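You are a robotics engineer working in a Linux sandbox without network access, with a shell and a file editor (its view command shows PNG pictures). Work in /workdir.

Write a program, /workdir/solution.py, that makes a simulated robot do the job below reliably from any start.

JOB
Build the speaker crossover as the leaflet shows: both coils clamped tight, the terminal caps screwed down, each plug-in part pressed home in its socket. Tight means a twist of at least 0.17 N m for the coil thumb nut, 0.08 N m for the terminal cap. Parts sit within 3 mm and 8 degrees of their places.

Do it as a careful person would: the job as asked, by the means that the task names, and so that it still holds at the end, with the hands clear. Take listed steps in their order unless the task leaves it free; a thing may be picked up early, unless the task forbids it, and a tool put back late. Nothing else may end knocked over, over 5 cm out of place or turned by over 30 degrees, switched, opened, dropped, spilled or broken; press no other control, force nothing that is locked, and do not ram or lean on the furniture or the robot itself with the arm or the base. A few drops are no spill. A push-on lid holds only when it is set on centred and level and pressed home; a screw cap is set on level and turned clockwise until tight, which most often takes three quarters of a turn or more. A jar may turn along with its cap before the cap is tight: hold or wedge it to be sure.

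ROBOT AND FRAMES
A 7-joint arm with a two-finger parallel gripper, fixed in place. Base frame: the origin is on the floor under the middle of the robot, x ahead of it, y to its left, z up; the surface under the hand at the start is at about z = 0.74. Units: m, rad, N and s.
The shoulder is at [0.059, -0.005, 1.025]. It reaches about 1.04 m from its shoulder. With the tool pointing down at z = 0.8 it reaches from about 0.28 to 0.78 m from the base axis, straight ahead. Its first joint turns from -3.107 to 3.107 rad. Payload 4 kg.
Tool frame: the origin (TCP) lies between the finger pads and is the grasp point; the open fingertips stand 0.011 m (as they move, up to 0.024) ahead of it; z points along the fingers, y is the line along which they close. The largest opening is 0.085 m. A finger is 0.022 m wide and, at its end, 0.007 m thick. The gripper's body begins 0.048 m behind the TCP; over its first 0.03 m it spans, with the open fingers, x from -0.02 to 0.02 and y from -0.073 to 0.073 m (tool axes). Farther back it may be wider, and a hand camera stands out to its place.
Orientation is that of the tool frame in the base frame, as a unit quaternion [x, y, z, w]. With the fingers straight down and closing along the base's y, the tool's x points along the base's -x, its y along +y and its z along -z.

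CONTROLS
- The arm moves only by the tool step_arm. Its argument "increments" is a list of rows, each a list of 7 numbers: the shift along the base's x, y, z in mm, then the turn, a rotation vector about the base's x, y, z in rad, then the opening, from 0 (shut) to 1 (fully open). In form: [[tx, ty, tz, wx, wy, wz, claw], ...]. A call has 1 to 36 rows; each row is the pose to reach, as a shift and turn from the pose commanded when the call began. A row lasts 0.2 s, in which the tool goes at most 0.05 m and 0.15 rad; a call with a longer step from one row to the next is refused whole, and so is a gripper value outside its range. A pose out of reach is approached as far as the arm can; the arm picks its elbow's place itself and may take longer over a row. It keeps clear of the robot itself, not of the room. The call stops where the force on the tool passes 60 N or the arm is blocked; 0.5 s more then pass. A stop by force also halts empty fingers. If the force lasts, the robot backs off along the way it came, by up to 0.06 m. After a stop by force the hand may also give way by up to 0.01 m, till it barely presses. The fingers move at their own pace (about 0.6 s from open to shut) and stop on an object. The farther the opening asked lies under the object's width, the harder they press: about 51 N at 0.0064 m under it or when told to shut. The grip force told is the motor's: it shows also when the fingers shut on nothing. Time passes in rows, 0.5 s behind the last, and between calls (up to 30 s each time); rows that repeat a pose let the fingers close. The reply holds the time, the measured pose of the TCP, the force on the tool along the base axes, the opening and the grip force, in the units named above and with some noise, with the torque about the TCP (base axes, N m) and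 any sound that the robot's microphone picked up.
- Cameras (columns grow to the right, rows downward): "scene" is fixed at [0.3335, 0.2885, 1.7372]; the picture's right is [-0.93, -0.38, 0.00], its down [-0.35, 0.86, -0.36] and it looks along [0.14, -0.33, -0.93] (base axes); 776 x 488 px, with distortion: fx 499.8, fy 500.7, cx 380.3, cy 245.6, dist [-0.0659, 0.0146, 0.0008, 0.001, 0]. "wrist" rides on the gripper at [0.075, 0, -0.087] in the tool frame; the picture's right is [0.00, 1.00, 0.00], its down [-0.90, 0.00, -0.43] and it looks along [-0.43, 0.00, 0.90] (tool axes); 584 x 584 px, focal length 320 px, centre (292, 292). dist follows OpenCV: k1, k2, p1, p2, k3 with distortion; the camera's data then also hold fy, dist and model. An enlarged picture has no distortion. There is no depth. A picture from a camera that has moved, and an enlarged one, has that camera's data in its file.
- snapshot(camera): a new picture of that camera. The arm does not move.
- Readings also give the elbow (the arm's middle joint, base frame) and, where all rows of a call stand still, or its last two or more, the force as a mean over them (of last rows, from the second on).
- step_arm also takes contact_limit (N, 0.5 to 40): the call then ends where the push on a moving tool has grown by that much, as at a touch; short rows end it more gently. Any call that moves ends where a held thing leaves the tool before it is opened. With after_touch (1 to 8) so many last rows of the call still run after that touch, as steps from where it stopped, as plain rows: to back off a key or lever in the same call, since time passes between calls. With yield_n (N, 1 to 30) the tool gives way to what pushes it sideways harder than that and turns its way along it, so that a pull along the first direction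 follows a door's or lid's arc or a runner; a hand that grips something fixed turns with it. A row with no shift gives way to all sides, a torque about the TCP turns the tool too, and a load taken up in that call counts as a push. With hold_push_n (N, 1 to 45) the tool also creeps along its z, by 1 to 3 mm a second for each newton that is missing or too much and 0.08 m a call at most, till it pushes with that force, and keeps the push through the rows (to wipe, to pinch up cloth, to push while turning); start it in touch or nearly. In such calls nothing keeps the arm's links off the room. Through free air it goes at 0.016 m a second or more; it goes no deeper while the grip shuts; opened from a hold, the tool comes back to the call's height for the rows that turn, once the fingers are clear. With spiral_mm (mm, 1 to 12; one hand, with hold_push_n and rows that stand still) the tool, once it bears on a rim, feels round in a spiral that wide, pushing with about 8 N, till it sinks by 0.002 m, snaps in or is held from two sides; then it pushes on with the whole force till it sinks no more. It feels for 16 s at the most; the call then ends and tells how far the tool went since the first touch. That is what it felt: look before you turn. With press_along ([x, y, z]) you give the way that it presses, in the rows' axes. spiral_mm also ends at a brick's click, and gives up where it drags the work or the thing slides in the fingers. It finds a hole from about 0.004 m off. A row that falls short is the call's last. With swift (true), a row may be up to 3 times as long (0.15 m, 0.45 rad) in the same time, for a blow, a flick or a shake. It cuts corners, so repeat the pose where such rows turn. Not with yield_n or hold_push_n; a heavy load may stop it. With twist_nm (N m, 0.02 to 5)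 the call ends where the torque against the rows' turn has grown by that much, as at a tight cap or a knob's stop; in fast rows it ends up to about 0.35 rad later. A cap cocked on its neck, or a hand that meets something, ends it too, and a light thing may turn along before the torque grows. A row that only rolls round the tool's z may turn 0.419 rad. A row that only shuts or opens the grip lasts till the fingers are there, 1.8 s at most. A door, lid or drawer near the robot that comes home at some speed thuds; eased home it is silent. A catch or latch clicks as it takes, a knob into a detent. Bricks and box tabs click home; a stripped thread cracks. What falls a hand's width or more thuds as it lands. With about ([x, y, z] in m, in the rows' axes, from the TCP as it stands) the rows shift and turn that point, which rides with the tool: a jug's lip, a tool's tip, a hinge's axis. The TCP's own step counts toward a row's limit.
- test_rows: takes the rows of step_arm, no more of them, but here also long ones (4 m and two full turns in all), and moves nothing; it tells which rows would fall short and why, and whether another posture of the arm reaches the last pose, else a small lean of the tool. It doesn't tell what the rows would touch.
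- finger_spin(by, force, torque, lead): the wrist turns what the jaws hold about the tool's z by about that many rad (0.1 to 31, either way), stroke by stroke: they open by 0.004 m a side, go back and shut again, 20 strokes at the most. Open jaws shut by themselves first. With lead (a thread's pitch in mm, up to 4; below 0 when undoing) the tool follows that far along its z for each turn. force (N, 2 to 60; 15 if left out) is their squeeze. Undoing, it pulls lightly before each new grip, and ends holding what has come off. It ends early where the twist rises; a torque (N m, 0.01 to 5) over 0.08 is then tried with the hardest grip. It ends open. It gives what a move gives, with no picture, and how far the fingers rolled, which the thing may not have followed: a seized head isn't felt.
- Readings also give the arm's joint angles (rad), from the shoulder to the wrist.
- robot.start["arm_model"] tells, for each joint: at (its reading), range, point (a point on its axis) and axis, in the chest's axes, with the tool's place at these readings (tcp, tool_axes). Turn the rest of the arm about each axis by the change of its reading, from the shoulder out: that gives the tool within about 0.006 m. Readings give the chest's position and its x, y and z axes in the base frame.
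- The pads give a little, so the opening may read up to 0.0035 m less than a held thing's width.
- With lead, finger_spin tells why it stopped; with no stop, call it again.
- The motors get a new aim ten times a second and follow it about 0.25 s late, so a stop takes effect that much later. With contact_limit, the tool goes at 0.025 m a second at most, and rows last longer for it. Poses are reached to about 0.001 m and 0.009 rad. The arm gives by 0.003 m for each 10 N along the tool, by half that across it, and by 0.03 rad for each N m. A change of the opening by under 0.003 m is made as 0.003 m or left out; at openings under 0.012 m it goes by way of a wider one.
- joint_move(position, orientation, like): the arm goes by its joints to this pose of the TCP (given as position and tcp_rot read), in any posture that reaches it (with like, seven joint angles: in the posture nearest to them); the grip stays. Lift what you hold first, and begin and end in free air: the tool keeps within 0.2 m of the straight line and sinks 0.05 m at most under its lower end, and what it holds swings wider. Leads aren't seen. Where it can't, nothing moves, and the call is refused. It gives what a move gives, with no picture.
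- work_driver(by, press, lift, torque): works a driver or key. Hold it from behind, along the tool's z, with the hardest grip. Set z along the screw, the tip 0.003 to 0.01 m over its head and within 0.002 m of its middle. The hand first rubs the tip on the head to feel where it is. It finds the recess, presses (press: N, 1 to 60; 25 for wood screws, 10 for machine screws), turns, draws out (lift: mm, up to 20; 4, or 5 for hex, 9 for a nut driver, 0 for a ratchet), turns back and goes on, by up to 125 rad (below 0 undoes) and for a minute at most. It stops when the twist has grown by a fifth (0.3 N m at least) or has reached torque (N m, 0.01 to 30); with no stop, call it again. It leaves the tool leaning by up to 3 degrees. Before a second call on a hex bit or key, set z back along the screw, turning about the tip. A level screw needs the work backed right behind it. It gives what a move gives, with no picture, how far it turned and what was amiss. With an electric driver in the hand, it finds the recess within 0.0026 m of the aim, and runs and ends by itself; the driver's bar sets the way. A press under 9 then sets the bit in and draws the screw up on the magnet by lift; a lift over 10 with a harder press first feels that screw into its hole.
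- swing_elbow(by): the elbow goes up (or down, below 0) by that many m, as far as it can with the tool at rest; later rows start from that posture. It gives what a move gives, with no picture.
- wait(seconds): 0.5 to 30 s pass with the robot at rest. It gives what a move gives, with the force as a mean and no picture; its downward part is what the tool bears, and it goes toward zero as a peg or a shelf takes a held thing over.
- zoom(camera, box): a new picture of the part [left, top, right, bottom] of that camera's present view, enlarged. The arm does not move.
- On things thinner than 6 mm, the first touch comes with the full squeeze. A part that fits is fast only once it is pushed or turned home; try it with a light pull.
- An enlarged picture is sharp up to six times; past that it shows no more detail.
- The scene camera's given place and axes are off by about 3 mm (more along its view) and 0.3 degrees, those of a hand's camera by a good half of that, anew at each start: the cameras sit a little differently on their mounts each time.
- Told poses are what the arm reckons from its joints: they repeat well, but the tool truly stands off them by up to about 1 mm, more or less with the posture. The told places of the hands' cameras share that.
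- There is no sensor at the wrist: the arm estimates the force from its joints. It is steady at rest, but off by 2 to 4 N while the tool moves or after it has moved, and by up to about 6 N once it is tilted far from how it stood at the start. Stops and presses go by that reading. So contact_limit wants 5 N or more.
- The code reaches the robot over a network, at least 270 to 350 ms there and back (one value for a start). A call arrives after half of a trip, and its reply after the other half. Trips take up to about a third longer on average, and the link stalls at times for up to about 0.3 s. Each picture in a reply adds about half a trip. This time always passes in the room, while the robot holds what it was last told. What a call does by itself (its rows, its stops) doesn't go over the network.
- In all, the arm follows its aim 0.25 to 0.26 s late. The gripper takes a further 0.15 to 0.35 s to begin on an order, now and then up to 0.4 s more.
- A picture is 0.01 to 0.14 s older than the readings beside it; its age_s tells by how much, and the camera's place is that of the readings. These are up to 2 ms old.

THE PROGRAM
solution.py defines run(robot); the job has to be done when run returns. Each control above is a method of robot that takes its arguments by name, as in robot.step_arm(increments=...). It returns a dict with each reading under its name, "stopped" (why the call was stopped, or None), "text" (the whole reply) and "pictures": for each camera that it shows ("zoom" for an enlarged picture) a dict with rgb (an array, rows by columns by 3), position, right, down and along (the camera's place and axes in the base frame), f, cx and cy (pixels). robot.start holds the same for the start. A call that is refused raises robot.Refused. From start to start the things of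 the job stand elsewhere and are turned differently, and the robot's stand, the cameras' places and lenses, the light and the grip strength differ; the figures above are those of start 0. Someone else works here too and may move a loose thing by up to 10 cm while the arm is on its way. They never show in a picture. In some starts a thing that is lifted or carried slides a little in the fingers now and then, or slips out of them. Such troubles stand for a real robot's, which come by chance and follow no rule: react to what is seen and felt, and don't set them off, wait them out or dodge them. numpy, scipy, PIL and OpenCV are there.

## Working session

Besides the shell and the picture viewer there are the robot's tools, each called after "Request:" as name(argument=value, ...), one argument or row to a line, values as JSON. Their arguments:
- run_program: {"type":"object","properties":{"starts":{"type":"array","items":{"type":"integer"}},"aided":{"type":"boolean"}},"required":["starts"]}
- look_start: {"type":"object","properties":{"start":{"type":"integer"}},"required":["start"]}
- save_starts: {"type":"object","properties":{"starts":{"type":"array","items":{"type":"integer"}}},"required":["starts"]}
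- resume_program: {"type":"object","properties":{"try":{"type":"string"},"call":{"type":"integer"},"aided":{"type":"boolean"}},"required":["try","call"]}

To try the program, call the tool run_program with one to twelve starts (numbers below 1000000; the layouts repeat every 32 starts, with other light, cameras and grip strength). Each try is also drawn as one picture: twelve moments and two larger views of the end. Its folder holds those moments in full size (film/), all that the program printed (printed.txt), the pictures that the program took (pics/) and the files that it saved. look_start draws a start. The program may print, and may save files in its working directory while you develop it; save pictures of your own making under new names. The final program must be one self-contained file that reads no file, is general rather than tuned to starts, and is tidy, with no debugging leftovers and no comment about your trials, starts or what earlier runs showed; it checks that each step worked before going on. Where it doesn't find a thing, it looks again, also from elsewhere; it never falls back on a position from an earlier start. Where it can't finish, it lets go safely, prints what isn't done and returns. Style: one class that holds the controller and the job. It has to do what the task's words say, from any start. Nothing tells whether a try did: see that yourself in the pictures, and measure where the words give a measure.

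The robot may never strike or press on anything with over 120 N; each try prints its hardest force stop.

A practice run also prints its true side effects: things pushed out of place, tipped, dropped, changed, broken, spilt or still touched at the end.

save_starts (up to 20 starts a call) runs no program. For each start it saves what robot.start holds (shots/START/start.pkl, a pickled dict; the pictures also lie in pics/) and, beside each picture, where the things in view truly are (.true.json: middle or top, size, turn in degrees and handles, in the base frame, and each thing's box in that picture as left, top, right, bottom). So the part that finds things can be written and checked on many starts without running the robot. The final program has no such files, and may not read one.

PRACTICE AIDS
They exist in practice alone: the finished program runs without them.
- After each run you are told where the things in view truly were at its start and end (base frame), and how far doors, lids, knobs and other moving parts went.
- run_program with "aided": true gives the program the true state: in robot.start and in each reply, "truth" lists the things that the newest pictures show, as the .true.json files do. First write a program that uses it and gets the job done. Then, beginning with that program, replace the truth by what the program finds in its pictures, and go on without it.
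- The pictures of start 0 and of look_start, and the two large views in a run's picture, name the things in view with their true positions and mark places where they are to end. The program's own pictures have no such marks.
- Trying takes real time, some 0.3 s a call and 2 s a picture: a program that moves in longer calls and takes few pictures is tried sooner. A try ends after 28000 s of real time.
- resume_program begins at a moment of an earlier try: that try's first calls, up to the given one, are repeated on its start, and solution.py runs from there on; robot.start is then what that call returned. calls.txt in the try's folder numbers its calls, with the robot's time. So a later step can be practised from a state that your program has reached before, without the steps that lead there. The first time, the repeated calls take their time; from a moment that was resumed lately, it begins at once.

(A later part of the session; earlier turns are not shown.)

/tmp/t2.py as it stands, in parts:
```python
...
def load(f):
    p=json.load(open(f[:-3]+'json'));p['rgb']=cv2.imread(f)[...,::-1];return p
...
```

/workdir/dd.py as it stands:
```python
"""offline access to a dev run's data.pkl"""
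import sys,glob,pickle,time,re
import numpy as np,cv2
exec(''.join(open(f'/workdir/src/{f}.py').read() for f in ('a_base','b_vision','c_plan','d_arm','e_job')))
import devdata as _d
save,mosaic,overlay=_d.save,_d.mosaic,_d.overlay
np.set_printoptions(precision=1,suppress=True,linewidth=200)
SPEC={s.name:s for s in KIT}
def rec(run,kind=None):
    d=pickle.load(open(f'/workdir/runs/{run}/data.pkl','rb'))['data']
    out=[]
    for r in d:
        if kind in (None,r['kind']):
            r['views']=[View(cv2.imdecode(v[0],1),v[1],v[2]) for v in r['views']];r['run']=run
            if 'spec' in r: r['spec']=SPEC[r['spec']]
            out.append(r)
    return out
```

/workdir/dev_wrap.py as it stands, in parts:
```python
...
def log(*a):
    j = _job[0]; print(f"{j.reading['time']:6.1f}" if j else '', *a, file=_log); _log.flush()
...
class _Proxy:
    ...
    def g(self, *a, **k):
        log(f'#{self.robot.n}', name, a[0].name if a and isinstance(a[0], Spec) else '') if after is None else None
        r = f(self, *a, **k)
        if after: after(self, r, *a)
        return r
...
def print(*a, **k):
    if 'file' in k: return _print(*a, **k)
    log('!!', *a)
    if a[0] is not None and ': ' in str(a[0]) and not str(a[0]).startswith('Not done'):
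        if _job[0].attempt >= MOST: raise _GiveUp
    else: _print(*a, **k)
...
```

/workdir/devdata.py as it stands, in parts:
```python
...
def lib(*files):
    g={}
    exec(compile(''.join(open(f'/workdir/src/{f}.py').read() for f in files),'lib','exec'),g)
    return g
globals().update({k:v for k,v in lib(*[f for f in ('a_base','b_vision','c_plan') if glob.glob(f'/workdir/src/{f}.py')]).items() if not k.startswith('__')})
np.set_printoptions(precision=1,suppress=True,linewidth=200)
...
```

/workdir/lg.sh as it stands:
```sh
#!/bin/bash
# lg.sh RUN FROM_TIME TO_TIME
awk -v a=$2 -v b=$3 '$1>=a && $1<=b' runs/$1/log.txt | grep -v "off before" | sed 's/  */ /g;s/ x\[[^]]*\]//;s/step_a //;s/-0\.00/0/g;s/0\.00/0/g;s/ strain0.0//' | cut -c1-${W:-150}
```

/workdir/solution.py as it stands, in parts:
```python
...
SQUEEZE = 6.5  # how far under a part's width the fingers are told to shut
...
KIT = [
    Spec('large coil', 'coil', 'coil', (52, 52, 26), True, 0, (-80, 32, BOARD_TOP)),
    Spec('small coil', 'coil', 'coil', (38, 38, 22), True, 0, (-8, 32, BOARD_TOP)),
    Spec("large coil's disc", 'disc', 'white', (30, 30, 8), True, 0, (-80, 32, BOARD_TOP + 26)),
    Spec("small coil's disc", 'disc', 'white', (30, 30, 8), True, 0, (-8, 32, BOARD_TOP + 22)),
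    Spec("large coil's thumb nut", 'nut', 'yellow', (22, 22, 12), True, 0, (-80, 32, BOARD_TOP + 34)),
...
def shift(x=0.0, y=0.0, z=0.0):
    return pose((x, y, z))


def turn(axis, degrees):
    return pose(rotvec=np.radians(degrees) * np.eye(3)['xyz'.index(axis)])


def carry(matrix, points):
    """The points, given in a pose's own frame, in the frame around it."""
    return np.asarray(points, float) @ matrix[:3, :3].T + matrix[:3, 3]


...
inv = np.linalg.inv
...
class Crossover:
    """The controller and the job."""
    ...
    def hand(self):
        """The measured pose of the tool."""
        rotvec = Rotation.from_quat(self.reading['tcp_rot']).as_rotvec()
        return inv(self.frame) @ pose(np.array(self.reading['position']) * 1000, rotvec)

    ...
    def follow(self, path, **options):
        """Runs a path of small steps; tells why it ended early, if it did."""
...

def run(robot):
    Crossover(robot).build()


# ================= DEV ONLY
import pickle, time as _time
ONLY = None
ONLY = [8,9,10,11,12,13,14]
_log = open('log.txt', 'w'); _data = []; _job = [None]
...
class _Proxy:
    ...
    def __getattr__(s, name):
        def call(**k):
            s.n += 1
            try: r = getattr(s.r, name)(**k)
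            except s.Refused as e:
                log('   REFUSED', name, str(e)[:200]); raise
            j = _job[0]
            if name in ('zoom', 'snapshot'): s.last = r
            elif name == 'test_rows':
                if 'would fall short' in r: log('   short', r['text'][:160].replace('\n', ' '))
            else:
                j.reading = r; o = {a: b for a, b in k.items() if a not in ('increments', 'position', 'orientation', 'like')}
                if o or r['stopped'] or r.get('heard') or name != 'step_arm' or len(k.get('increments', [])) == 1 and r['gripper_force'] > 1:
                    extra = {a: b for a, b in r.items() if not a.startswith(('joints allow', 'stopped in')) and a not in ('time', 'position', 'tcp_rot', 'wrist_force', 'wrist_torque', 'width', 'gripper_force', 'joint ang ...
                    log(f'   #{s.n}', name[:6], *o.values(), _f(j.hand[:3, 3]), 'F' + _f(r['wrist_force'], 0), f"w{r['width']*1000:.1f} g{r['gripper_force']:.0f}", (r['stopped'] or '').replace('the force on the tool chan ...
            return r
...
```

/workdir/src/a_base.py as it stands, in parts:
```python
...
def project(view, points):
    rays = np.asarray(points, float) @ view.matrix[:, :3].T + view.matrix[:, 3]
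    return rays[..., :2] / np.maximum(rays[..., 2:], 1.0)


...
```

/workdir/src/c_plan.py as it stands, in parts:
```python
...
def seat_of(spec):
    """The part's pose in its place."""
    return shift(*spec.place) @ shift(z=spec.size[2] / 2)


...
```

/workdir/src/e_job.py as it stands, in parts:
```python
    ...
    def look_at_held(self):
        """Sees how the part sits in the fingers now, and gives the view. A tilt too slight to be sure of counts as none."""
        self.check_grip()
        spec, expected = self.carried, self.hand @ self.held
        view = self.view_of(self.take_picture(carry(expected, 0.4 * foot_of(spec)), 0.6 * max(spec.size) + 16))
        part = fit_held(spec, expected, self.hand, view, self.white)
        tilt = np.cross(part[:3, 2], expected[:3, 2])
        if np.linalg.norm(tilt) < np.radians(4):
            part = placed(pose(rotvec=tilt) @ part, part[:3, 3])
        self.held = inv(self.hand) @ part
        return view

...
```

Request:
run_program(
  starts=[0,9,15,5],
  aided=true,
)

```text
start 0: the program ran to its end; ended at 1275 s after 629 calls; force stops 1, the hardest at 60 N; side effects: none; picture: runs/024_start0/film.png
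truly, at the start (base frame, m): large copper coil middle [0.635, 0.247, 0.762], turned 157.0 degrees; coil clamp disc middle [0.572, 0.323, 0.753], turned 9.0 degrees; small copper coil middle [0.701, 0.129, 0.757], turned 11.0 degrees; coil clamp disc middle [0.365, 0.123, 0.753], turned -20.0 degrees; coil thumb nut middle [0.422, 0.158, 0.755], turned 3.0 degrees; coil thumb nut middle [0.432, 0.276, 0.755], turned 4.0 degrees; terminal cap middle [0.395, -0.113, 0.758], turned -135.0 degrees; terminal cap middle [0.543, 0.217, 0.758], turned 73.0 degrees; bass capacitor middle [0.703, -0.096, 0.753], turned -16.0 degrees; midrange capacitor middle [0.66, -0.217, 0.749], turned 9.0 degrees; film capacitor middle [0.604, -0.188, 0.756], turned -99.0 degrees; cement resistor middle [0.389, -0.367, 0.745], turned -118.0 degrees; cement resistor middle [0.316, -0.161, 0.754], turned 3.0 degrees; speaker relay middle [0.338, -0.28, 0.758], turned -121.0 degrees; speaker fuse middle [0.483, -0.324, 0.754], turned 65.0 degrees; grey job board middle [0.5, 0.0, 0.749], turned -98.0 degrees
truly, at the end (base frame, m): large copper coil middle [0.635, 0.247, 0.762], turned 157.0 degrees; coil clamp disc middle [0.572, 0.323, 0.753], turned 9.0 degrees; small copper coil middle [0.702, 0.129, 0.757], turned 10.0 degrees; coil clamp disc middle [0.365, 0.123, 0.753], turned -20.0 degrees; coil thumb nut middle [0.422, 0.158, 0.755], turned 3.0 degrees; coil thumb nut middle [0.433, 0.276, 0.755], turned 4.0 degrees; terminal cap middle [0.395, -0.113, 0.758], turned -135.0 degrees; terminal cap middle [0.544, 0.217, 0.758], turned 73.0 degrees; bass capacitor middle [0.528, 0.085, 0.786], turned -98.0 degrees; midrange capacitor middle [0.522, 0.042, 0.781], turned -98.0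 degrees; film capacitor middle [0.515, -0.004, 0.779], turned -98.0 degrees; cement resistor middle [0.533, -0.053, 0.778], turned -98.0 degrees; cement resistor middle [0.495, -0.047, 0.778], turned -98.0 degrees; speaker relay middle [0.611, 0.17, 0.755], turned 112.0 degrees; speaker fuse middle [0.489, -0.091, 0.777], turned -98.0 degrees; crossover board middle [0.555, -0.008, 0.777], turned -98.0 degrees
gave up relay
The crossover is built.

start 9: the program ran to its end; ended at 1495 s after 734 calls; force stops 0; side effects: none; picture: runs/024_start9/film.png
truly, at the start (base frame, m): large copper coil middle [0.796, 0.349, 0.762], turned 177.0 degrees; coil clamp disc middle [0.524, 0.257, 0.753], turned -86.0 degrees; small copper coil middle [0.735, 0.234, 0.76], turned 59.0 degrees; coil clamp disc middle [0.463, 0.187, 0.753], turned 173.0 degrees; coil thumb nut middle [0.79, 0.415, 0.75], turned -5.0 degrees; coil thumb nut middle [0.47, 0.027, 0.755], turned -87.0 degrees; terminal cap middle [0.634, 0.242, 0.758], turned 22.0 degrees; terminal cap middle [0.457, 0.304, 0.758], turned 86.0 degrees; bass capacitor middle [0.68, -0.114, 0.762], turned 59.0 degrees; midrange capacitor middle [0.555, -0.139, 0.758], turned 138.0 degrees; film capacitor middle [0.628, -0.229, 0.756], turned 118.0 degrees; cement resistor middle [0.475, 0.235, 0.754], turned -134.0 degrees; cement resistor middle [0.394, -0.143, 0.754], turned 159.0 degrees; speaker relay middle [0.398, -0.081, 0.755], turned -88.0 degrees; speaker fuse middle [0.49, -0.263, 0.749], turned -131.0 degrees; grey job board middle [0.581, 0.094, 0.749], turned -102.0 degrees
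truly, at the end (base frame, m): large copper coil middle [0.796, 0.349, 0.762], turned 177.0 degrees; coil clamp disc middle [0.525, 0.257, 0.753], turned -86.0 degrees; small copper coil middle [0.735, 0.234, 0.76], turned 59.0 degrees; coil clamp disc middle [0.463, 0.187, 0.753], turned 173.0 degrees; coil thumb nut middle [0.79, 0.416, 0.75], turned -4.0 degrees; coil thumb nut middle [0.47, 0.027, 0.755], turned -87.0 degrees; terminal cap middle [0.635, 0.242, 0.758], turned 22.0 degrees; terminal cap middle [0.458, 0.304, 0.758], turned 86.0 degrees; bass capacitor middle [0.583, 0.315, 0.761], turned 44.0 degrees; midrange capacitor middle [0.606, 0.135, 0.781], turned 78.0 degrees; film capacitor middle [0.596, 0.09, 0.778], turned -102.0 degrees; cement resistor middle [0.61, 0.039, 0.778], turned 78.0 degrees; cement resistor middle [0.573, 0.047, 0.778], turned 78.0 degrees; speaker relay middle [0.602, -0.003, 0.778], turned 78.0 degrees; speaker fuse middle [0.502, 0.019, 0.754], turned -108.0 degrees; crossover board middle [0.636, 0.083, 0.777], turned -102.0 degrees
gave up fuse
gave up bass capacitor
The crossover is built.

start 15: the program ran to its end; ended at 924 s after 437 calls; force stops 1, the hardest at 60 N; side effects: none; picture: runs/024_start15/film.png
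truly, at the start (base frame, m): large copper coil middle [0.745, 0.181, 0.76], turned 48.0 degrees; coil clamp disc middle [0.634, 0.333, 0.753], turned 25.0 degrees; small copper coil middle [0.742, 0.098, 0.751], turned 77.0 degrees; coil clamp disc middle [0.438, 0.319, 0.753], turned -151.0 degrees; coil thumb nut middle [0.459, 0.191, 0.755], turned 10.0 degrees; coil thumb nut middle [0.414, 0.078, 0.755], turned 90.0 degrees; terminal cap middle [0.466, 0.15, 0.758], turned 158.0 degrees; terminal cap middle [0.399, -0.038, 0.758], turned 138.0 degrees; bass capacitor middle [0.721, -0.263, 0.753], turned 34.0 degrees; midrange capacitor middle [0.522, -0.241, 0.758], turned -30.0 degrees; film capacitor middle [0.609, -0.174, 0.756], turned -102.0 degrees; cement resistor middle [0.48, 0.061, 0.754], turned -74.0 degrees; cement resistor middle [0.426, -0.122, 0.754], turned 179.0 degrees; speaker relay middle [0.353, -0.05, 0.755], turned -53.0 degrees; speaker fuse middle [0.396, -0.082, 0.754], turned -101.0 degrees; grey job board middle [0.528, 0.003, 0.749], turned -102.0 degrees
truly, at the end (base frame, m): large copper coil middle [0.746, 0.181, 0.76], turned 48.0 degrees; coil clamp disc middle [0.634, 0.333, 0.753], turned 25.0 degrees; small copper coil middle [0.742, 0.098, 0.751], turned 77.0 degrees; coil clamp disc middle [0.439, 0.319, 0.753], turned -151.0 degrees; coil thumb nut middle [0.459, 0.191, 0.755], turned 10.0 degrees; coil thumb nut middle [0.414, 0.078, 0.755], turned 90.0 degrees; terminal cap middle [0.466, 0.15, 0.758], turned 158.0 degrees; terminal cap middle [0.399, -0.038, 0.758], turned 138.0 degrees; bass capacitor middle [0.561, 0.087, 0.786], turned 78.0 degrees; midrange capacitor middle [0.551, 0.045, 0.781],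 turned 78.0 degrees; film capacitor middle [0.542, 0.0, 0.779], turned -102.0 degrees; cement resistor middle [0.555, -0.05, 0.778], turned -102.0 degrees; cement resistor middle [0.518, -0.042, 0.778], turned -102.0 degrees; speaker relay middle [0.546, -0.093, 0.778], turned -102.0 degrees; speaker fuse middle [0.464, -0.094, 0.764], turned -108.0 degrees; crossover board middle [0.581, -0.007, 0.777], turned -102.0 degrees
gave up fuse
The crossover is built.

start 5: the program ran to its end; ended at 1966 s after 1062 calls; force stops 0; side effects: none; picture: runs/024_start5/film.png
truly, at the start (base frame, m): large copper coil middle [0.592, 0.477, 0.762], turned -79.0 degrees; coil clamp disc middle [0.376, 0.359, 0.753], turned 158.0 degrees; small copper coil middle [0.685, 0.415, 0.76], turned 134.0 degrees; coil clamp disc middle [0.469, 0.176, 0.753], turned 110.0 degrees; coil thumb nut middle [0.406, 0.457, 0.755], turned 71.0 degrees; coil thumb nut middle [0.536, 0.329, 0.755], turned -102.0 degrees; terminal cap middle [0.436, 0.114, 0.758], turned -122.0 degrees; terminal cap middle [0.372, 0.287, 0.758], turned -52.0 degrees; bass capacitor middle [0.736, -0.075, 0.761], turned -18.0 degrees; midrange capacitor middle [0.766, 0.061, 0.752], turned 72.0 degrees; film capacitor middle [0.641, -0.094, 0.756], turned -2.0 degrees; cement resistor middle [0.441, 0.294, 0.754], turned -111.0 degrees; cement resistor middle [0.439, -0.026, 0.754], turned 87.0 degrees; speaker relay middle [0.649, -0.137, 0.755], turned 82.0 degrees; speaker fuse middle [0.412, -0.04, 0.748], turned -49.0 degrees; grey job board middle [0.558, 0.176, 0.749], turned -79.0 degrees
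truly, at the end (base frame, m): large copper coil middle [0.593, 0.477, 0.762], turned -79.0 degrees; coil clamp disc middle [0.376, 0.359, 0.753], turned 158.0 degrees; small copper coil middle [0.685, 0.415, 0.76], turned 134.0 degrees; coil clamp disc middle [0.47, 0.176, 0.753], turned 110.0 degrees; coil thumb nut middle [0.406, 0.457, 0.755], turned 71.0 degrees; coil thumb nut middle [0.536, 0.329, 0.755], turned -102.0 degrees; terminal cap middle [0.437, 0.114, 0.758], turned -122.0 degrees; terminal cap middle [0.372, 0.287, 0.758], turned -52.0 degrees; bass capacitor middle [0.557, 0.265, 0.786], turned 101.0 degrees; midrange capacitor middle [0.565, 0.222, 0.781], turned 101.0 degrees; film capacitor middle [0.556, 0.172, 0.77], turned -75.0 degrees; cement resistor middle [0.606, 0.136, 0.778], turned 101.0 degrees; cement resistor middle [0.569, 0.129, 0.778], turned 101.0 degrees; speaker relay middle [0.532, 0.078, 0.765], turned 99.0 degrees; speaker fuse middle [0.577, 0.085, 0.777], turned -79.0 degrees; crossover board middle [0.613, 0.186, 0.777], turned -79.0 degrees
gave up relay
gave up film capacitor
The crossover is built.
```

```bash
cd /workdir; cat > sm.sh <<'EOF'
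#!/bin/bash
# sm.sh RUN [pattern] : compact log
grep -E "${2:-install|IN |!!|proud|GAVE|calibrated|heard}" runs/$1/log.txt | grep -v short | sed -E 's/  +/ /g;s/^ //;s/^([0-9]+)\.[0-9]/\1/;s/step_a //;s/#[0-9]+ install/\n>>/;s/-0\.0/0/g;s/ w[0-9.]+ g[0-9]+//;s/.\x27heard\x27: \x27([a-z]+)\x27.?/\1/;s/!! [^:]*:/!!/' | tr '\n' '|' | sed 's/|>>/\n>>/g' | cut -c1-${W:-900}; echo
EOF
chmod +x sm.sh; for s in 0 9; do ./sm.sh 024_start$s; done
```

```text
20 calibrated 12 [-2.9 4.1 0.2] 0.16|20 
>> white resistor|129 #69 [48.0 5.2 53.5] F[2 1 11] snap|131 IN True [-0.2 0.3 0.0] F[2 1 11] lean30 head-90|143 proud -0.57|155 proud -0.57|157 
>> grey resistor|205 IN True [0.1 0.2 1.3] F[1 3 16] lean35 head-90|217 #110 7 [48.3 -53.6 79.1] F[2 0 0] row 19: TOUCH snap|217 proud 0.73|229 proud -0.57|231 
>> relay|261 #133 [96.9 -98.0 130.1] F[3 -2 1] row 8: the held thing left the tool thud|261 !! stopped in row 8: the held thing left the tool; the commanded pose is now the measured one|402 IN False [-0.8 0.2 6.3] F[0 0 22] lean31 head-90|420 IN True [-0.3 0.4 5.8] F[2 1 22] lean31 head-90|432 proud -5.07|432 !! it is not in its place|587 IN True [0.5 0.7 5.5] F[-7 0 22] lean31 head90|601 proud -5.37|601 !! it is not in its place|746 IN False [-0.1 0.3 6.1] F[3 3 21] lean30 head-90|764 IN False [-0.5 0.8 5.8] F[3 -1 20] lean30 head-90|781 IN False [0.5 0 7.8] F[-1 -1 24] lean31 head-90|784 !! it does not go on|784 GAVE UP relay|800 
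>> fuse|886 #444 [91.7 -33.4 55.3] F[2 1 14] snap|889 IN True [0.2 0.5 0.1] F[2 1 14] lean30 head-90|901 proud -0.27|913 proud -0.67|914 
>> film capacitor|962 IN True [-0.2 0.6 5.1] F[3 -0 19] lean30 head-90|973 proud 4.03|975 #486 40 [1.6 -38.7 78.9] F[3 1 -0] row 4: the force on the tool passed its limit at 60 N (the readings are from after the stop) snap 'stops so far': '1, the hardest at 60 N'}|984 proud -0.47|985 
>> midrange capacitor|1071 IN True [-0.1 1.3 4.3] F[-0 -2 21] lean30 head-124|1082 proud 3.63|1084 #537 40 [-43.6 -39.6 83.8] F[-8 -2 40] snap 'stops so far': '1, the hardest at 60 N'}|1093 proud -0.57|1095 
>> bass capacitor|1137 calibrated 25 [0.0 0 0.0] 00|1174 !! row 1 steps farther than a row can; nothing moved|1242 #614 [-102.0 -35.5 61.2] F[2 -0 11] snap 'stops so far': '1, the hardest at 60 N'}|1245 IN True [-0.6 0.4 0.2] F[2 -1 11] lean30 head-16|1256 proud -0.47|1268 proud -0.47|1274 !! The crossover is built.|

20 calibrated 12 [-3.2 -0.9 -0.2] 0.20|20 
>> white resistor|136 #70 [48.3 -37.2 54.2] F[-1 -0 12] snap|139 IN True [0.5 -1.3 0.6] F[-1 -0 12] lean41 head90|151 proud 05|163 proud -0.25|165 
>> grey resistor|214 #108 [48.3 -77.9 53.4] F[-2 -2 10] snap|216 IN True [-0.2 0.1 0.7] F[-3 -2 9] lean41 head90|229 proud 0.05|241 proud -0.35|243 
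>> relay|268 calibrated 15 [-0.2 0.6 0.0] 0.07|357 IN False [-0.2 0.2 6.3] F[-3 -5 21] lean31 head90|374 IN True [-0.1 -0.2 4.2] F[-7 -2 17] lean31 head90|386 proud 4.54|389 #191 40 [92.4 -15.9 78.6] F[-9 1 40] snap|398 proud -0.46|400 
>> fuse|492 IN False [-0.1 -8.6 13.6] F[-1 -1 19] lean30 head-90|510 IN False [0 3.1 7.8] F[-1 -2 17] lean4 head94|528 IN False [0 0.3 7.7] F[1 -0 18] lean11 head90|531 !! it does not go on|533 !! no room for the hand|536 !! no room for the hand|539 !! no room for the hand|539 GAVE UP fuse|542 
>> film capacitor|640 IN True [-0.6 -0.4 4.3] F[-3 -2 18] lean30 head-90|662 proud 4.04|665 #317 40 [1.9 -39.9 78.8] F[-9 1 40] snap|674 proud -0.46|676 
>> midrange capacitor|772 IN True [-1.5 1.5 3.7] F[0 -1 14] lean31 head131|785 proud 4.14|788 #376 40 [-43.7 -38.8 83.9] F[-10 -4 40] snap|797 proud -0.26|799 
>> bass capacitor|857 calibrated 36 [0.0 0.0 0.0] 00|906 IN True [-1.5 1.4 5.7] F[-2 -2 15] lean31 head145|919 proud -4.96|919 !! it is not in its place|1021 calibrated 25 [0.0 0.0 0.0] 00|1108 IN True [0.4 0.6 5.4] F[-5 -4 19] lean30 head9|1120 proud -5.06|1120 !! it is not in its place|1227 calibrated 26 [0.0 0.0 0.0] 00|1310 IN False [-0.8 1.6 6.3] F[-2 -2 21] lean31 head64|1319 !! row 1 steps farther than a row can; nothing moved|1405 calibrated 25 [0.0 0.0 0.0] 00|1458 IN False [-1.2 -1.2 6.0] F[-2 -6 17] lean31 head75|1467 !! row 1 steps farther than a row can; nothing moved|1467 GAVE UP bass capacitor|1495 !! The crossover is built.|
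```

```bash
cd /workdir && sed -i "s/s\/!! \[^:\]\*:\/!!\//s\/!! [^:]*:\/!!\/;s\/,? ?\\\\x27stops so far.*\/\/;s\/; the commanded.*\/\/;s\/\\\\(the readings[^)]*\\\\)\/\//" sm.sh; for s in 15 5; do ./sm.sh 024_start$s "install|IN |!!|GAVE|heard"; done; W=140 ./lg.sh 024_start9 440 532 | grep -v short
```

```text
19 
>> white resistor|165 #86 [47.7 4.0 55.8] F[-1 0 9] snap|167 IN True [-1.0 0.5 0.4] F[-1 0 9] lean30 head-90|193 
>> grey resistor|239 #120 [48.1 -34.3 56.5] F[-2 1 10] snap|241 IN True [0.1 -14.2 14.0] F[-2 1 10] lean30 head-91|267 
>> relay|353 IN True [-0.5 0.1 4.8] F[-4 1 18] lean31 head-90|367 #179 40 [92.1 -15.3 78.8] F[-10 0 40] snap|377 
>> fuse|462 IN False [-0.2 -9.4 12.8] F[-1 1 19] lean30 head-90|480 IN False [0.0 4.2 7.0] F[-1 -2 22] lean2 head88|499 IN False [-1.4 2.0 6.8] F[-1 2 23] lean9 head91|501 !! it does not go on|503 !! no room for the hand|507 !! no room for the hand|510 !! no room for the hand|510 GAVE UP fuse|513 
>> film capacitor|598 IN True [-0.6 0.2 4.6] F[-3 0 18] lean36 head-91|621 #295 40 [1.6 -39.7 78.8] F[-1 1 1] row 5: the force on the tool passed its limit at 60 N  snap|632 
>> midrange capacitor|680 !! out of reach|801 #381 [-50.3 -23.9 65.6] F[-2 1 9] snap|803 IN True [0.2 0.1 -0.3] F[-2 1 9] lean30 head-67|830 
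>> bass capacitor|881 #420 [-84.0 -23.6 77.5] F[-0 0 10] snap|883 IN True [-0.1 0.5 0] F[-1 0 10] lean30 head-105|923 !! The crossover is built.|

18 
>> white resistor|155 IN True [-0.4 0.8 3.1] F[-1 -0 16] lean31 head90|178 #95 40 [47.8 -15.2 77.6] F[-8 -2 39] snap|188 
>> grey resistor|212 !! the fingers missed it|240 !! the fingers missed it|287 !! it is not where it was seen|459 #251 [47.5 -73.7 55.9] F[0 0 11] snap|461 IN True [-0.6 0.5 -0.4] F[0 0 11] lean30 head90|487 
>> relay|573 IN True [0.1 0.8 5.7] F[-5 -2 21] lean31 head90|592 !! it stands 6.9 mm too high|677 IN True [0.4 0.6 5.0] F[-2 2 19] lean31 head90|690 !! it is not in its place|835 IN True [0.8 0.6 5.4] F[-5 2 19] lean31 head90|846 !! it stands 6.5 mm too high|858 !! it is not where it was seen|858 GAVE UP relay|861 
>> fuse|940 IN True [-0.2 -7.5 -3.9] F[-7 -1 27] lean30 head-90|952 !! it is not in its place|1085 #575 [92.0 -33.1 55.6] F[-0 1 12] snap|1088 IN True [0.6 0.5 0.2] F[-0 1 12] lean30 head-90|1113 
>> film capacitor|1208 IN True [-0.6 0.7 5.3] F[-4 0 20] lean31 head90|1222 !! it is not in its place|1362 IN True [-0.6 1.2 4.8] F[0 2 22] lean31 head90|1375 !! it is not in its place|1509 IN True [0 2.3 5.3] F[-2 0 22] lean31 head90|1522 !! it is not in its place|1660 IN True [-0.7 3.1 5.7] F[0 0 20] lean31 head90|1673 !! it is not in its place|1673 GAVE UP film capacitor|1675 
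>> midrange capacitor|1776 IN False [1.2 -3.0 10.1] F[1 0 -0] lean28 head-101|1785 IN False [3.5 -4.3 15.7] F[-0 2 1] lean28 head-103|1793 IN False [4.6 -8.1 12.8] F[0 1 1] lean28 head-102|1795 !! it does not go on|1864 IN True [1.3 2.3 4.4] F[2 2 18] lean41 head70|1878 #1015 40 [-45.4 -39.3 83.7] F[-7 -0 40] snap|1889 
>> bass capacitor|1937 IN True [0.4 0.7 3.9] F[-3 2 17] lean31 head14|1951 #1055 40 [-87.7 -38.6 94.0] F[-7 -1 40] snap|1966 !! The crossover is built.|

 444.0 seen [-1.7 -153.4 13.8] z[-1.00 0.01 0.03] fuse [0.79 0.65] flat err[-0.5 0.7 -0.6] tilt88
 444.0 grip [-15.2 -153.3 34.0] z[0.85 -0.01 -0.53] lean58 open14 direct=True
 459.0 #228 10 [-15.6 -152.9 34.1] F[0 -1 4] w44.0 g0 
 463.0 #230 [-15.6 -152.9 34.3] F[-0 -1 4] w29.6 g31 
 465.1 #231 mount fuse
 476.5 held F[-0 1 1] d [0.5 0.1 -0.0] rot [-0.0 -0.0 0.0] err[0.1 0.1 0.5] tilt1/0
 476.5 socket [-0.0 -0.0 0.0]
 489.8 held F[-1 -1 19] d [-0.3 0.1 5.9] rot [-33.3 0.1 0.1] err[-0.1 -1.5 6.0] tilt4/33
 492.3 IN False [-0.1 -8.6 13.6] F[-1 -1 19] lean30 head-90
 494.2 held F[-0 -1 8] d [-0.2 -0.0 0.4] rot [3.5 -0.0 -0.0] err[-0.3 -1.5 6.2] tilt4/30
 494.2 socket [-0.0 -0.0 0.0]
 508.1 held F[-1 -2 17] d [0.1 -0.6 0.5] rot [-7.3 0.0 0.0] err[-0.0 2.1 2.5] tilt3/7
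 510.7 IN False [-0.0 3.1 7.8] F[-1 -2 17] lean4 head94
 513.0 held F[3 -3 -5] d [0.1 0.2 -0.7] rot [2.5 -0.0 -0.0] err[-0.2 2.1 2.5] tilt1/4
 513.0 socket [-0.0 -0.0 0.0]
 526.2 held F[1 -0 18] d [0.1 -1.0 1.6] rot [-4.1 0.0 0.0] err[-0.1 1.6 3.5] tilt3/4
 528.7 IN False [-0.0 0.3 7.7] F[1 -0 18] lean11 head90
 531.0 !! fuse: it does not go on
 531.0 #255 free_hand 
```

```bash
cd /workdir && cat > /tmp/v3.py <<'EOF'
import sys;sys.path.insert(0,'/workdir')
from dd import *
ims=[]
def low(run,name): return [r for r in rec(run,'held') if r['spec'].name.startswith(name) and np.linalg.norm(r['expected'][:3,3]-seat_of(r['spec'])[:3,3])<10]
L=[]
for a in sys.argv[1:]:
    run,name,idx=a.split(':');R=low(run,name);L+=[R[int(i)] for i in idx.split(',')]
for r in L:
    v=r['views'][0];P=np.add(r['spec'].place,(0,0,4));c=project(v,P);e=np.linalg.norm(project(v,P+r['hand'][:3,1])-c)
    z=400/(e*36);M=np.array([[z,0,200-z*c[0]],[0,z,120-z*c[1]]]);im=cv2.warpAffine(v.rgb,M,(400,240),flags=cv2.INTER_CUBIC)
    im=np.clip(255*(im/255.)**0.6,0,255).astype('u1')[::-1,::-1].copy()
    cv2.putText(im,f"{r['run']} #{r['n']} t{r['truth']['tilt']}",(2,12),0,.45,(255,255,255),1,cv2.LINE_AA)
    ims.append(im)
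save(ims,4)
EOF
OMP_NUM_THREADS=1 python /tmp/v3.py 024_start0:relay:0,1,2 024_start9:relay:1 024_start5:film:0,1,2 024_start0:film:0 024_start9:bass:0,1 024_start9:fuse:0 024_start15:fuse:0
```

```text
(no output)
```

View /workdir/pics/a.png

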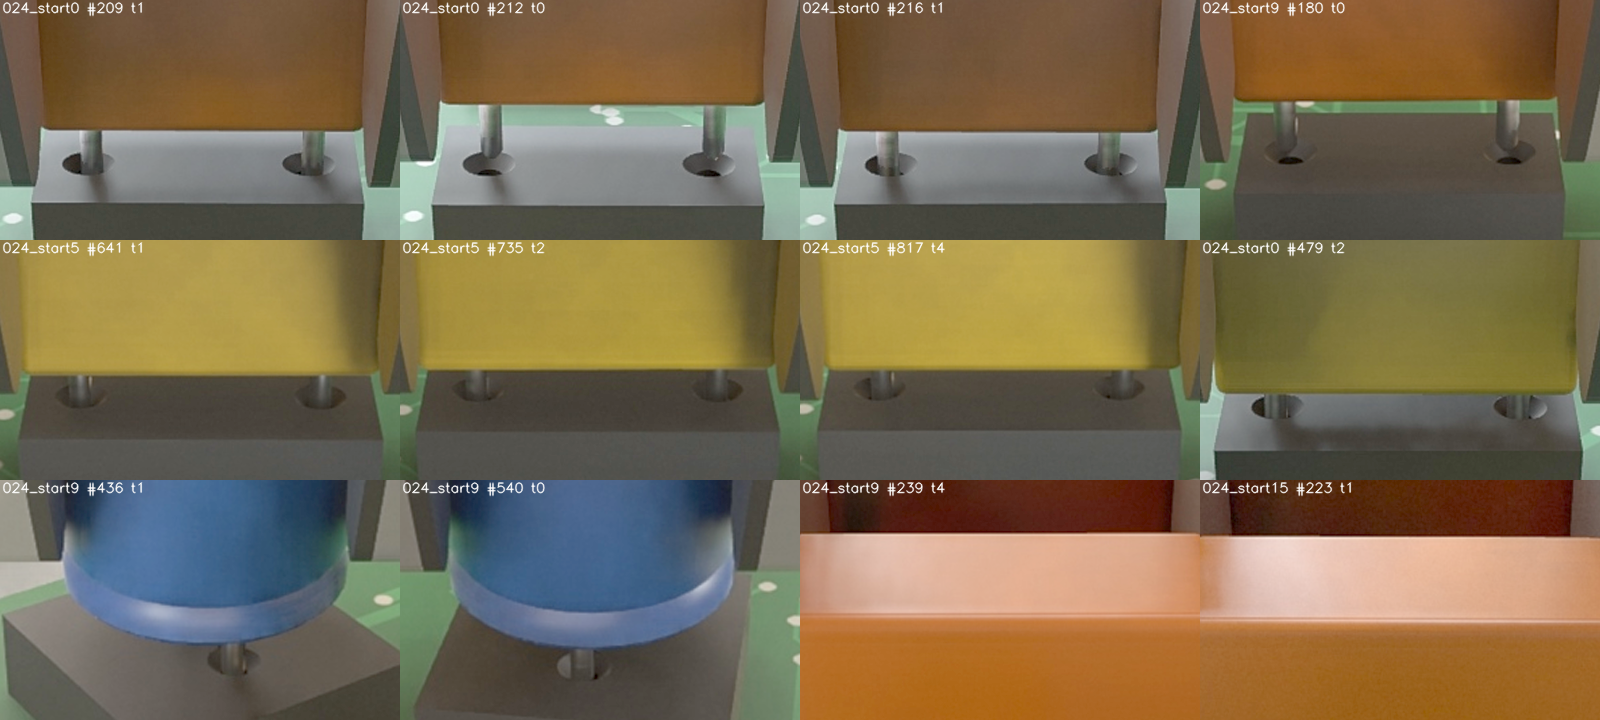

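```bash
cd /workdir && cat > /tmp/s4.py <<'EOF'
import sys;sys.path.insert(0,'/workdir')
from dd import *
for run in sys.argv[1:]:
    F=[re.search(r'F\[(.*?)\]',l).group(1) for l in open(f'/workdir/runs/{run}/log.txt') if ' held F' in l]
    for r,f in zip(rec(run,'held'),F):
        s=r['spec']
        if int(f.split()[2])>8 and s.pitch:
            print(run[-7:],s.name[:5],'F',f,'arm depth %.1f'%(8-(r['expected']-seat_of(s))[2,3]),'fit %.1f'%(8-(r['T']-seat_of(s))[2,3]),'true top',r['truth']['foot_top_z'],'t',r['truth']['tilt'])
EOF
OMP_NUM_THREADS=1 python /tmp/s4.py 024_start0 024_start5; W=140 ./lg.sh 024_start5 1755 1780 | cut -c1-200
```

```text
_start0 white F 2 1 11 arm depth 8.1 fit 8.2 true top [0.762, 0.794] t 0
_start0 grey  F 1 3 16 arm depth 6.8 fit 6.6 true top [0.763, 0.796] t 0
_start0 relay F 0 0 22 arm depth 2.1 fit 2.1 true top [0.768, 0.801] t 1
_start0 relay F 2 1 22 arm depth 2.3 fit 2.6 true top [0.767, 0.801] t 1
_start0 relay F -7 0 22 arm depth 2.2 fit 2.5 true top [0.768, 0.801] t 1
_start0 relay F 3 3 21 arm depth 2.1 fit 2.2 true top [0.768, 0.801] t 1
_start0 relay F 3 -1 20 arm depth 2.1 fit 2.1 true top [0.768, 0.801] t 1
_start0 relay F -1 -0 24 arm depth 0.6 fit 0.5 true top [0.77, 0.803] t 3
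_start0 fuse F 2 1 14 arm depth 7.9 fit 8.3 true top [0.762, 0.792] t 1
_start0 film  F 3 -0 19 arm depth 3.6 fit 3.4 true top [0.766, 0.8] t 2
_start0 midra F -0 -2 21 arm depth 3.5 fit 4.0 true top [0.766, 0.804] t 1
_start0 bass  F 2 -0 11 arm depth 8.6 fit 8.0 true top [0.762, 0.81] t 0
_start5 white F -1 -0 16 arm depth 4.2 fit 4.6 true top [0.766, 0.798] t 1
_start5 grey  F 0 0 11 arm depth 8.3 fit 8.3 true top [0.762, 0.794] t 0
_start5 relay F -5 -2 21 arm depth 2.0 fit 2.0 true top [0.768, 0.801] t 1
_start5 relay F -2 2 19 arm depth 2.6 fit 2.5 true top [0.767, 0.801] t 1
_start5 relay F -5 2 20 arm depth 2.4 fit 2.2 true top [0.767, 0.801] t 1
_start5 fuse F -8 -1 26 arm depth 12.7 fit 12.0 true top [0.761, 0.79] t 124
_start5 fuse F -0 1 12 arm depth 7.6 fit 8.0 true top [0.762, 0.792] t 0
_start5 film  F -4 -0 21 arm depth 2.4 fit 2.4 true top [0.768, 0.801] t 1
_start5 film  F 0 2 22 arm depth 1.6 fit 2.2 true top [0.768, 0.801] t 2
_start5 film  F -2 0 22 arm depth 2.2 fit 1.8 true top [0.768, 0.801] t 4
_start5 film  F 0 1 20 arm depth 1.4 fit 1.3 true top [0.768, 0.802] t 2
_start5 midra F 2 2 18 arm depth 4.3 fit 3.3 true top [0.766, 0.806] t 4
_start5 bass  F -3 2 17 arm depth 3.6 fit 3.9 true top [0.766, 0.815] t 1
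1755.3 #949 10 [118.2 -172.1 32.7] F[0 -0 2] w32.3 g0 
1758.2 #951 [118.0 -172.1 33.1] F[1 0 2] w17.6 g32 
1760.2 #952 mount midrange capacitor
1765.3 held F[2 2 3] d [0.3 -0.0 -0.1] rot [1.3 1.6 160.8] err[0.8 0.1 -0.3] tilt0/1
1765.3 socket [0.4 -0.1 0.2]
1774.2 held F[1 0 -1] d [0.1 0.0 -0.2] rot [-0.0 0.0 -1.0] err[0.4 -0.4 0.2] tilt2/2
1776.5 IN False [1.2 -3.0 10.1] F[1 0 -0] lean28 head-101
1778.5 held F[1 1 -1] d [-0.1 0.0 0.1] rot [0.7 -0.2 3.9] err[0.2 -0.8 -0.4] tilt2/3
1778.5 socket [-0.4 -0.0 0.2]
```

```bash
cd /workdir && sed -n 203,209p runs/024_start0/calls.txt | tr '\n' ';'; sed -n 635,641p runs/024_start5/calls.txt| tr '\n' ';'; cat > mkprobe.py <<'EOF'
"""mkprobe.py body.py RUN... : solution.py = src + frames of these runs + body (probe(job))"""
import sys,pickle,numpy as np
src=''.join(open(f'src/{f}.py').read() for f in ('a_base','b_vision','c_plan','d_arm','e_job'))
st=[]
for run in sys.argv[2:]:
    d=pickle.load(open(f'runs/{run}/data.pkl','rb'));n=int(run.split('start')[1])
    f=pickle.load(open(f'shots/{n}/start.pkl','rb'))['chest position']
    st.append((list(map(float,f)),d['frame'].tolist(),d['err'].tolist(),d['data'][0]['white'].tolist()))
open('solution.py','w').write(src+f'''
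STATES={st!r}
def _f(v,n=1): return '['+' '.join(f'{{x:.{{n}}f}}' for x in np.ravel(v))+']'
'''+open(sys.argv[1]).read()+'''
def run(robot):
    if 'wrist' not in robot.start.get('pictures',{}): robot.start['pictures']=robot.snapshot(camera='wrist')['pictures']
    j=Crossover(robot)
    s=min(STATES,key=lambda s:np.linalg.norm(np.subtract(s[0],robot.start['chest position'])))
    j.frame,j.camera_error,j.white=np.array(s[1]),np.array(s[2]),np.array(s[3],np.float32)
    probe(j)
''')
print([s[0] for s in st])
EOF
cat > /tmp/p1.py <<'EOF'
def probe(j):
    w=j.reading['width']*1000
    spec=min((s for s in KIT if s.pitch),key=lambda s:abs(s.size[0]-w)+np.linalg.norm(j.hand[:2,3]-s.place[:2])/10)
    j.width=spec.size[0]-SQUEEZE
    H=j.hand;P=np.array(spec.place,float)
    def at(depth,x=0,y=0,yaw=0,roll=0): return shift(x,y,-depth-2)@shift(*P)@turn('z',yaw)@turn('y',roll)@shift(*-P)@H
    def st():
        d=carry(j.hand@inv(H),P+(0,0,2))-P
        return f"{-d[2]:.1f}({d[0]:.1f},{d[1]:.1f})"+_f(j.frame[:3,:3].T@j.reading['wrist_force'],0)+('SNAP' if j.reading.get('heard') else '')
    print(spec.name)
    for name,vals in (('x',(1,2,-1,-2)),('y',(1,2,-1,-2)),('yaw',(1.5,3,-1.5,-3)),('roll',(1.5,-1.5))):
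        j.follow([at(d) for d in np.arange(-1.5,8.1,.5)]+[at(8)]*2);out=[st()]
        last=0
        for v in vals:
            j.follow([at(8,**{name:u}) for u in np.linspace(last,v,4)]+[at(8,**{name:v})]);last=v;out.append(f'{v}:'+st())
            if 'SNAP' in out[-1]: print(name,*out);return
        j.follow([at(8),at(6),at(4),at(2),at(0),at(-2),at(-4),at(-4),at(-3),at(-2),at(-2),at(-2)]);out.append('up '+st())
        print(name,*out)
EOF
python mkprobe.py /tmp/p1.py 024_start0 024_start5
```

```text
203 382.3 s test_rows;204 387.6 s step_arm;205 387.9 s zoom;206 390.1 s step_arm;207 392.4 s step_arm;208 400.4 s step_arm;209 400.8 s zoom;635 1187.9 s test_rows;636 1194.2 s step_arm;637 1194.4 s zoom;638 1196.5 s step_arm;639 1198.7 s step_arm;640 1206.7 s step_arm;641 1206.9 s zoom;[[0.0002, -0.0001, 1.0248], [-0.0002, 0.0001, 1.0249]]
```

Request:
resume_program(
  try="024_start0",
  call=207,
)

```text
start 0: the program ran to its end; ended at 453 s after 23 calls; force stops 0; side effects: cross lamp is still touched; picture: runs/025_start0/film.png
truly, at the start (base frame, m): large copper coil middle [0.635, 0.247, 0.762], turned 157.0 degrees; coil clamp disc middle [0.572, 0.323, 0.753], turned 9.0 degrees; small copper coil middle [0.701, 0.129, 0.757], turned 11.0 degrees; coil clamp disc middle [0.365, 0.123, 0.753], turned -20.0 degrees; coil thumb nut middle [0.422, 0.158, 0.755], turned 3.0 degrees; coil thumb nut middle [0.432, 0.276, 0.755], turned 4.0 degrees; terminal cap middle [0.395, -0.113, 0.758], turned -135.0 degrees; terminal cap middle [0.543, 0.217, 0.758], turned 73.0 degrees; bass capacitor middle [0.703, -0.096, 0.753], turned -16.0 degrees; midrange capacitor middle [0.66, -0.217, 0.749], turned 9.0 degrees; film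 capacitor middle [0.604, -0.188, 0.756], turned -99.0 degrees; cement resistor middle [0.389, -0.367, 0.745], turned -118.0 degrees; cement resistor middle [0.316, -0.161, 0.754], turned 3.0 degrees; speaker relay middle [0.338, -0.28, 0.758], turned -121.0 degrees; speaker fuse middle [0.483, -0.324, 0.754], turned 65.0 degrees; grey job board middle [0.5, 0.0, 0.749], turned -98.0 degrees
truly, at the end (base frame, m): large copper coil middle [0.635, 0.247, 0.762], turned 157.0 degrees; coil clamp disc middle [0.572, 0.323, 0.753], turned 9.0 degrees; small copper coil middle [0.701, 0.129, 0.757], turned 11.0 degrees; coil clamp disc middle [0.365, 0.123, 0.753], turned -20.0 degrees; coil thumb nut middle [0.422, 0.158, 0.755], turned 3.0 degrees; coil thumb nut middle [0.432, 0.276, 0.755], turned 4.0 degrees; terminal cap middle [0.395, -0.113, 0.758], turned -135.0 degrees; terminal cap middle [0.543, 0.217, 0.758], turned 73.0 degrees; bass capacitor middle [0.703, -0.096, 0.753], turned -16.0 degrees; film capacitor middle [0.604, -0.188, 0.756], turned -99.0 degrees; cement resistor middle [0.532, -0.053, 0.778], turned -98.0 degrees; cement resistor middle [0.495, -0.048, 0.778], turned -98.0 degrees; speaker relay middle [0.526, -0.096, 0.788], turned -98.0 degrees; speaker fuse middle [0.483, -0.324, 0.754], turned 65.0 degrees; crossover board middle [0.555, -0.008, 0.777], turned -98.0 degrees; grey job board middle [0.5, 0.0, 0.749], turned -98.0 degrees
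relay
x 1.5(0.4,0.5)[-1 1 14] 1:1.6(0.5,0.5)[-3 2 14] 2:1.6(0.5,0.6)[-3 2 14] -1:1.6(0.5,0.5)[0 2 12] -2:1.6(0.5,0.5)[1 3 14] up -1.9(0.3,0.0)[-1 4 2]
y 1.7(0.2,0.3)[-2 4 15] 1:1.7(0.2,0.4)[-2 2 16] 2:1.8(0.1,0.4)[-2 0 15] -1:1.7(0.2,0.4)[-1 5 14] -2:1.7(0.2,0.4)[-2 6 15] up -1.8(0.4,0.2)[-2 5 2]
yaw 1.6(0.6,0.3)[-2 2 14] 1.5:1.7(0.6,0.3)[-2 3 13] 3:1.3(0.6,0.6)[-2 4 14] -1.5:1.8(0.4,0.4)[-2 3 12] -3:1.4(0.5,0.4)[-1 3 12] up -2.0(0.4,-0.2)[-0 2 0]
roll 1.7(0.2,0.4)[-1 2 14] 1.5:1.7(0.7,0.4)[-1 2 14] -1.5:1.5(0.6,0.4)[-0 2 14] up -1.7(0.3,-0.5)[-2 4 1]
```

```bash
cd /workdir && python - <<'EOF'
s=open('/tmp/p1.py').read()
s=s[:s.index("    for name,vals")]+'''    for dep,ax,ay in ((5,1,0),(5,0,1),(5,1,1),(8,1,1),(3.5,1,1)):
        j.follow([at(d) for d in np.arange(-1.5,dep+.1,.5)]+[at(dep)]*2);out=[st()]
        for A in (2.5,4,6):
            a=np.arange(1,17)*np.pi/6;r=A*np.minimum(1,np.minimum(np.arange(1,17),np.arange(15,-1,-1))/2)
            j.follow([at(dep,ax*q*np.cos(b),ay*q*np.sin(b)) for q,b in zip(r,a)]+[at(dep)]);out.append(f'{A}:'+st())
            if 'SNAP' in out[-1]: print(*out);return
            if float(st().split('(')[0])>2.7: break
        j.follow([at(d) for d in np.linspace(dep,-4,7)]+[at(-4),at(-3),at(-2),at(-2),at(-2)]);out.append('up '+st())
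        print(dep,ax,ay,*out)
    out=[];last=-2
    for dep in (8,13,17,21,25,29):
        j.follow([at(d) for d in np.linspace(last,dep,8)]+[at(dep)]*2);last=dep;j.lag=inv(j.hand)@at(dep);out.append(f'{dep}:'+st())
        if 'SNAP' in out[-1]: break
    print(*out)
'''
open('/tmp/p2.py','w').write(s)
EOF
python mkprobe.py /tmp/p2.py 024_start0 024_start5
```

```text
[[0.0002, -0.0001, 1.0248], [-0.0002, 0.0001, 1.0249]]
```

Request:
resume_program(
  try="024_start0",
  call=207,
)

```text
start 0: the program ran to its end; ended at 506 s after 30 calls; force stops 0; side effects: cross lamp is still touched; picture: runs/026_start0/film.png
truly, at the start (base frame, m): large copper coil middle [0.635, 0.247, 0.762], turned 157.0 degrees; coil clamp disc middle [0.572, 0.323, 0.753], turned 9.0 degrees; small copper coil middle [0.701, 0.129, 0.757], turned 11.0 degrees; coil clamp disc middle [0.365, 0.123, 0.753], turned -20.0 degrees; coil thumb nut middle [0.422, 0.158, 0.755], turned 3.0 degrees; coil thumb nut middle [0.432, 0.276, 0.755], turned 4.0 degrees; terminal cap middle [0.395, -0.113, 0.758], turned -135.0 degrees; terminal cap middle [0.543, 0.217, 0.758], turned 73.0 degrees; bass capacitor middle [0.703, -0.096, 0.753], turned -16.0 degrees; midrange capacitor middle [0.66, -0.217, 0.749], turned 9.0 degrees; film capacitor middle [0.604, -0.188, 0.756], turned -99.0 degrees; cement resistor middle [0.389, -0.367, 0.745], turned -118.0 degrees; cement resistor middle [0.316, -0.161, 0.754], turned 3.0 degrees; speaker relay middle [0.338, -0.28, 0.758], turned -121.0 degrees; speaker fuse middle [0.483, -0.324, 0.754], turned 65.0 degrees; grey job board middle [0.5, 0.0, 0.749], turned -98.0 degrees
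truly, at the end (base frame, m): large copper coil middle [0.635, 0.247, 0.762], turned 157.0 degrees; coil clamp disc middle [0.572, 0.323, 0.753], turned 9.0 degrees; small copper coil middle [0.701, 0.129, 0.757], turned 10.0 degrees; coil clamp disc middle [0.365, 0.123, 0.753], turned -20.0 degrees; coil thumb nut middle [0.422, 0.158, 0.755], turned 3.0 degrees; coil thumb nut middle [0.432, 0.276, 0.755], turned 4.0 degrees; terminal cap middle [0.395, -0.113, 0.758], turned -135.0 degrees; terminal cap middle [0.543, 0.217, 0.758], turned 73.0 degrees; bass capacitor middle [0.703, -0.096, 0.753], turned -16.0 degrees; film capacitor middle [0.605, -0.188, 0.756], turned -99.0 degrees; cement resistor middle [0.533, -0.053, 0.778], turned -98.0 degrees; cement resistor middle [0.495, -0.048, 0.778], turned -98.0 degrees; speaker relay middle [0.527, -0.096, 0.779], turned -98.0 degrees; speaker fuse middle [0.483, -0.324, 0.754], turned 65.0 degrees; crossover board middle [0.555, -0.008, 0.777], turned -98.0 degrees; grey job board middle [0.5, 0.0, 0.749], turned -98.0 degrees
relay
5 1 0 1.0(0.4,0.5)[-1 3 8] 2.5:1.5(0.5,0.5)[-2 4 9] 4:1.5(0.6,0.5)[-1 3 9] 6:1.5(1.5,0.3)[0 3 10] up -1.5(0.8,-0.2)[0 4 2]
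5 0 1 1.2(0.6,0.2)[-1 2 10] 2.5:1.6(0.6,0.3)[-1 2 10] 4:1.7(0.6,0.3)[-2 2 10] 6:1.7(0.6,0.3)[-1 3 9] up -1.8(0.3,0.0)[-2 6 1]
5 1 1 1.4(0.3,0.4)[-1 3 8] 2.5:1.8(0.4,0.5)[-2 3 9] 4:1.6(1.4,0.1)[-1 4 9] 6:1.5(1.5,0.2)[0 3 10] up -1.7(0.4,-0.2)[-2 4 1]
8 1 1 1.5(0.3,0.5)[-3 3 12] 2.5:1.8(0.4,0.5)[-2 4 12] 4:1.9(0.4,0.5)[-2 5 11] 6:2.0(1.2,0.5)[-1 2 13] up -2.9(-0.3,-0.0)[-2 4 3]
3.5 1 1 -1.9(-0.0,-0.1)[-3 3 11] 2.5:-1.4(0.2,-0.1)[-3 1 10] 4:-1.2(0.2,-0.1)[-1 2 12] 6:-1.1(1.3,0.1)[0 2 13] up -2.9(0.3,0.3)[-1 4 5]
8:-1.2(0.1,0.1)[0 0 20] 13:0.6(0.6,0.2)[-1 -1 26] 17:1.2(0.4,0.3)[0 -0 33] 21:6.3(0.8,1.2)[1 0 30]SNAP
```

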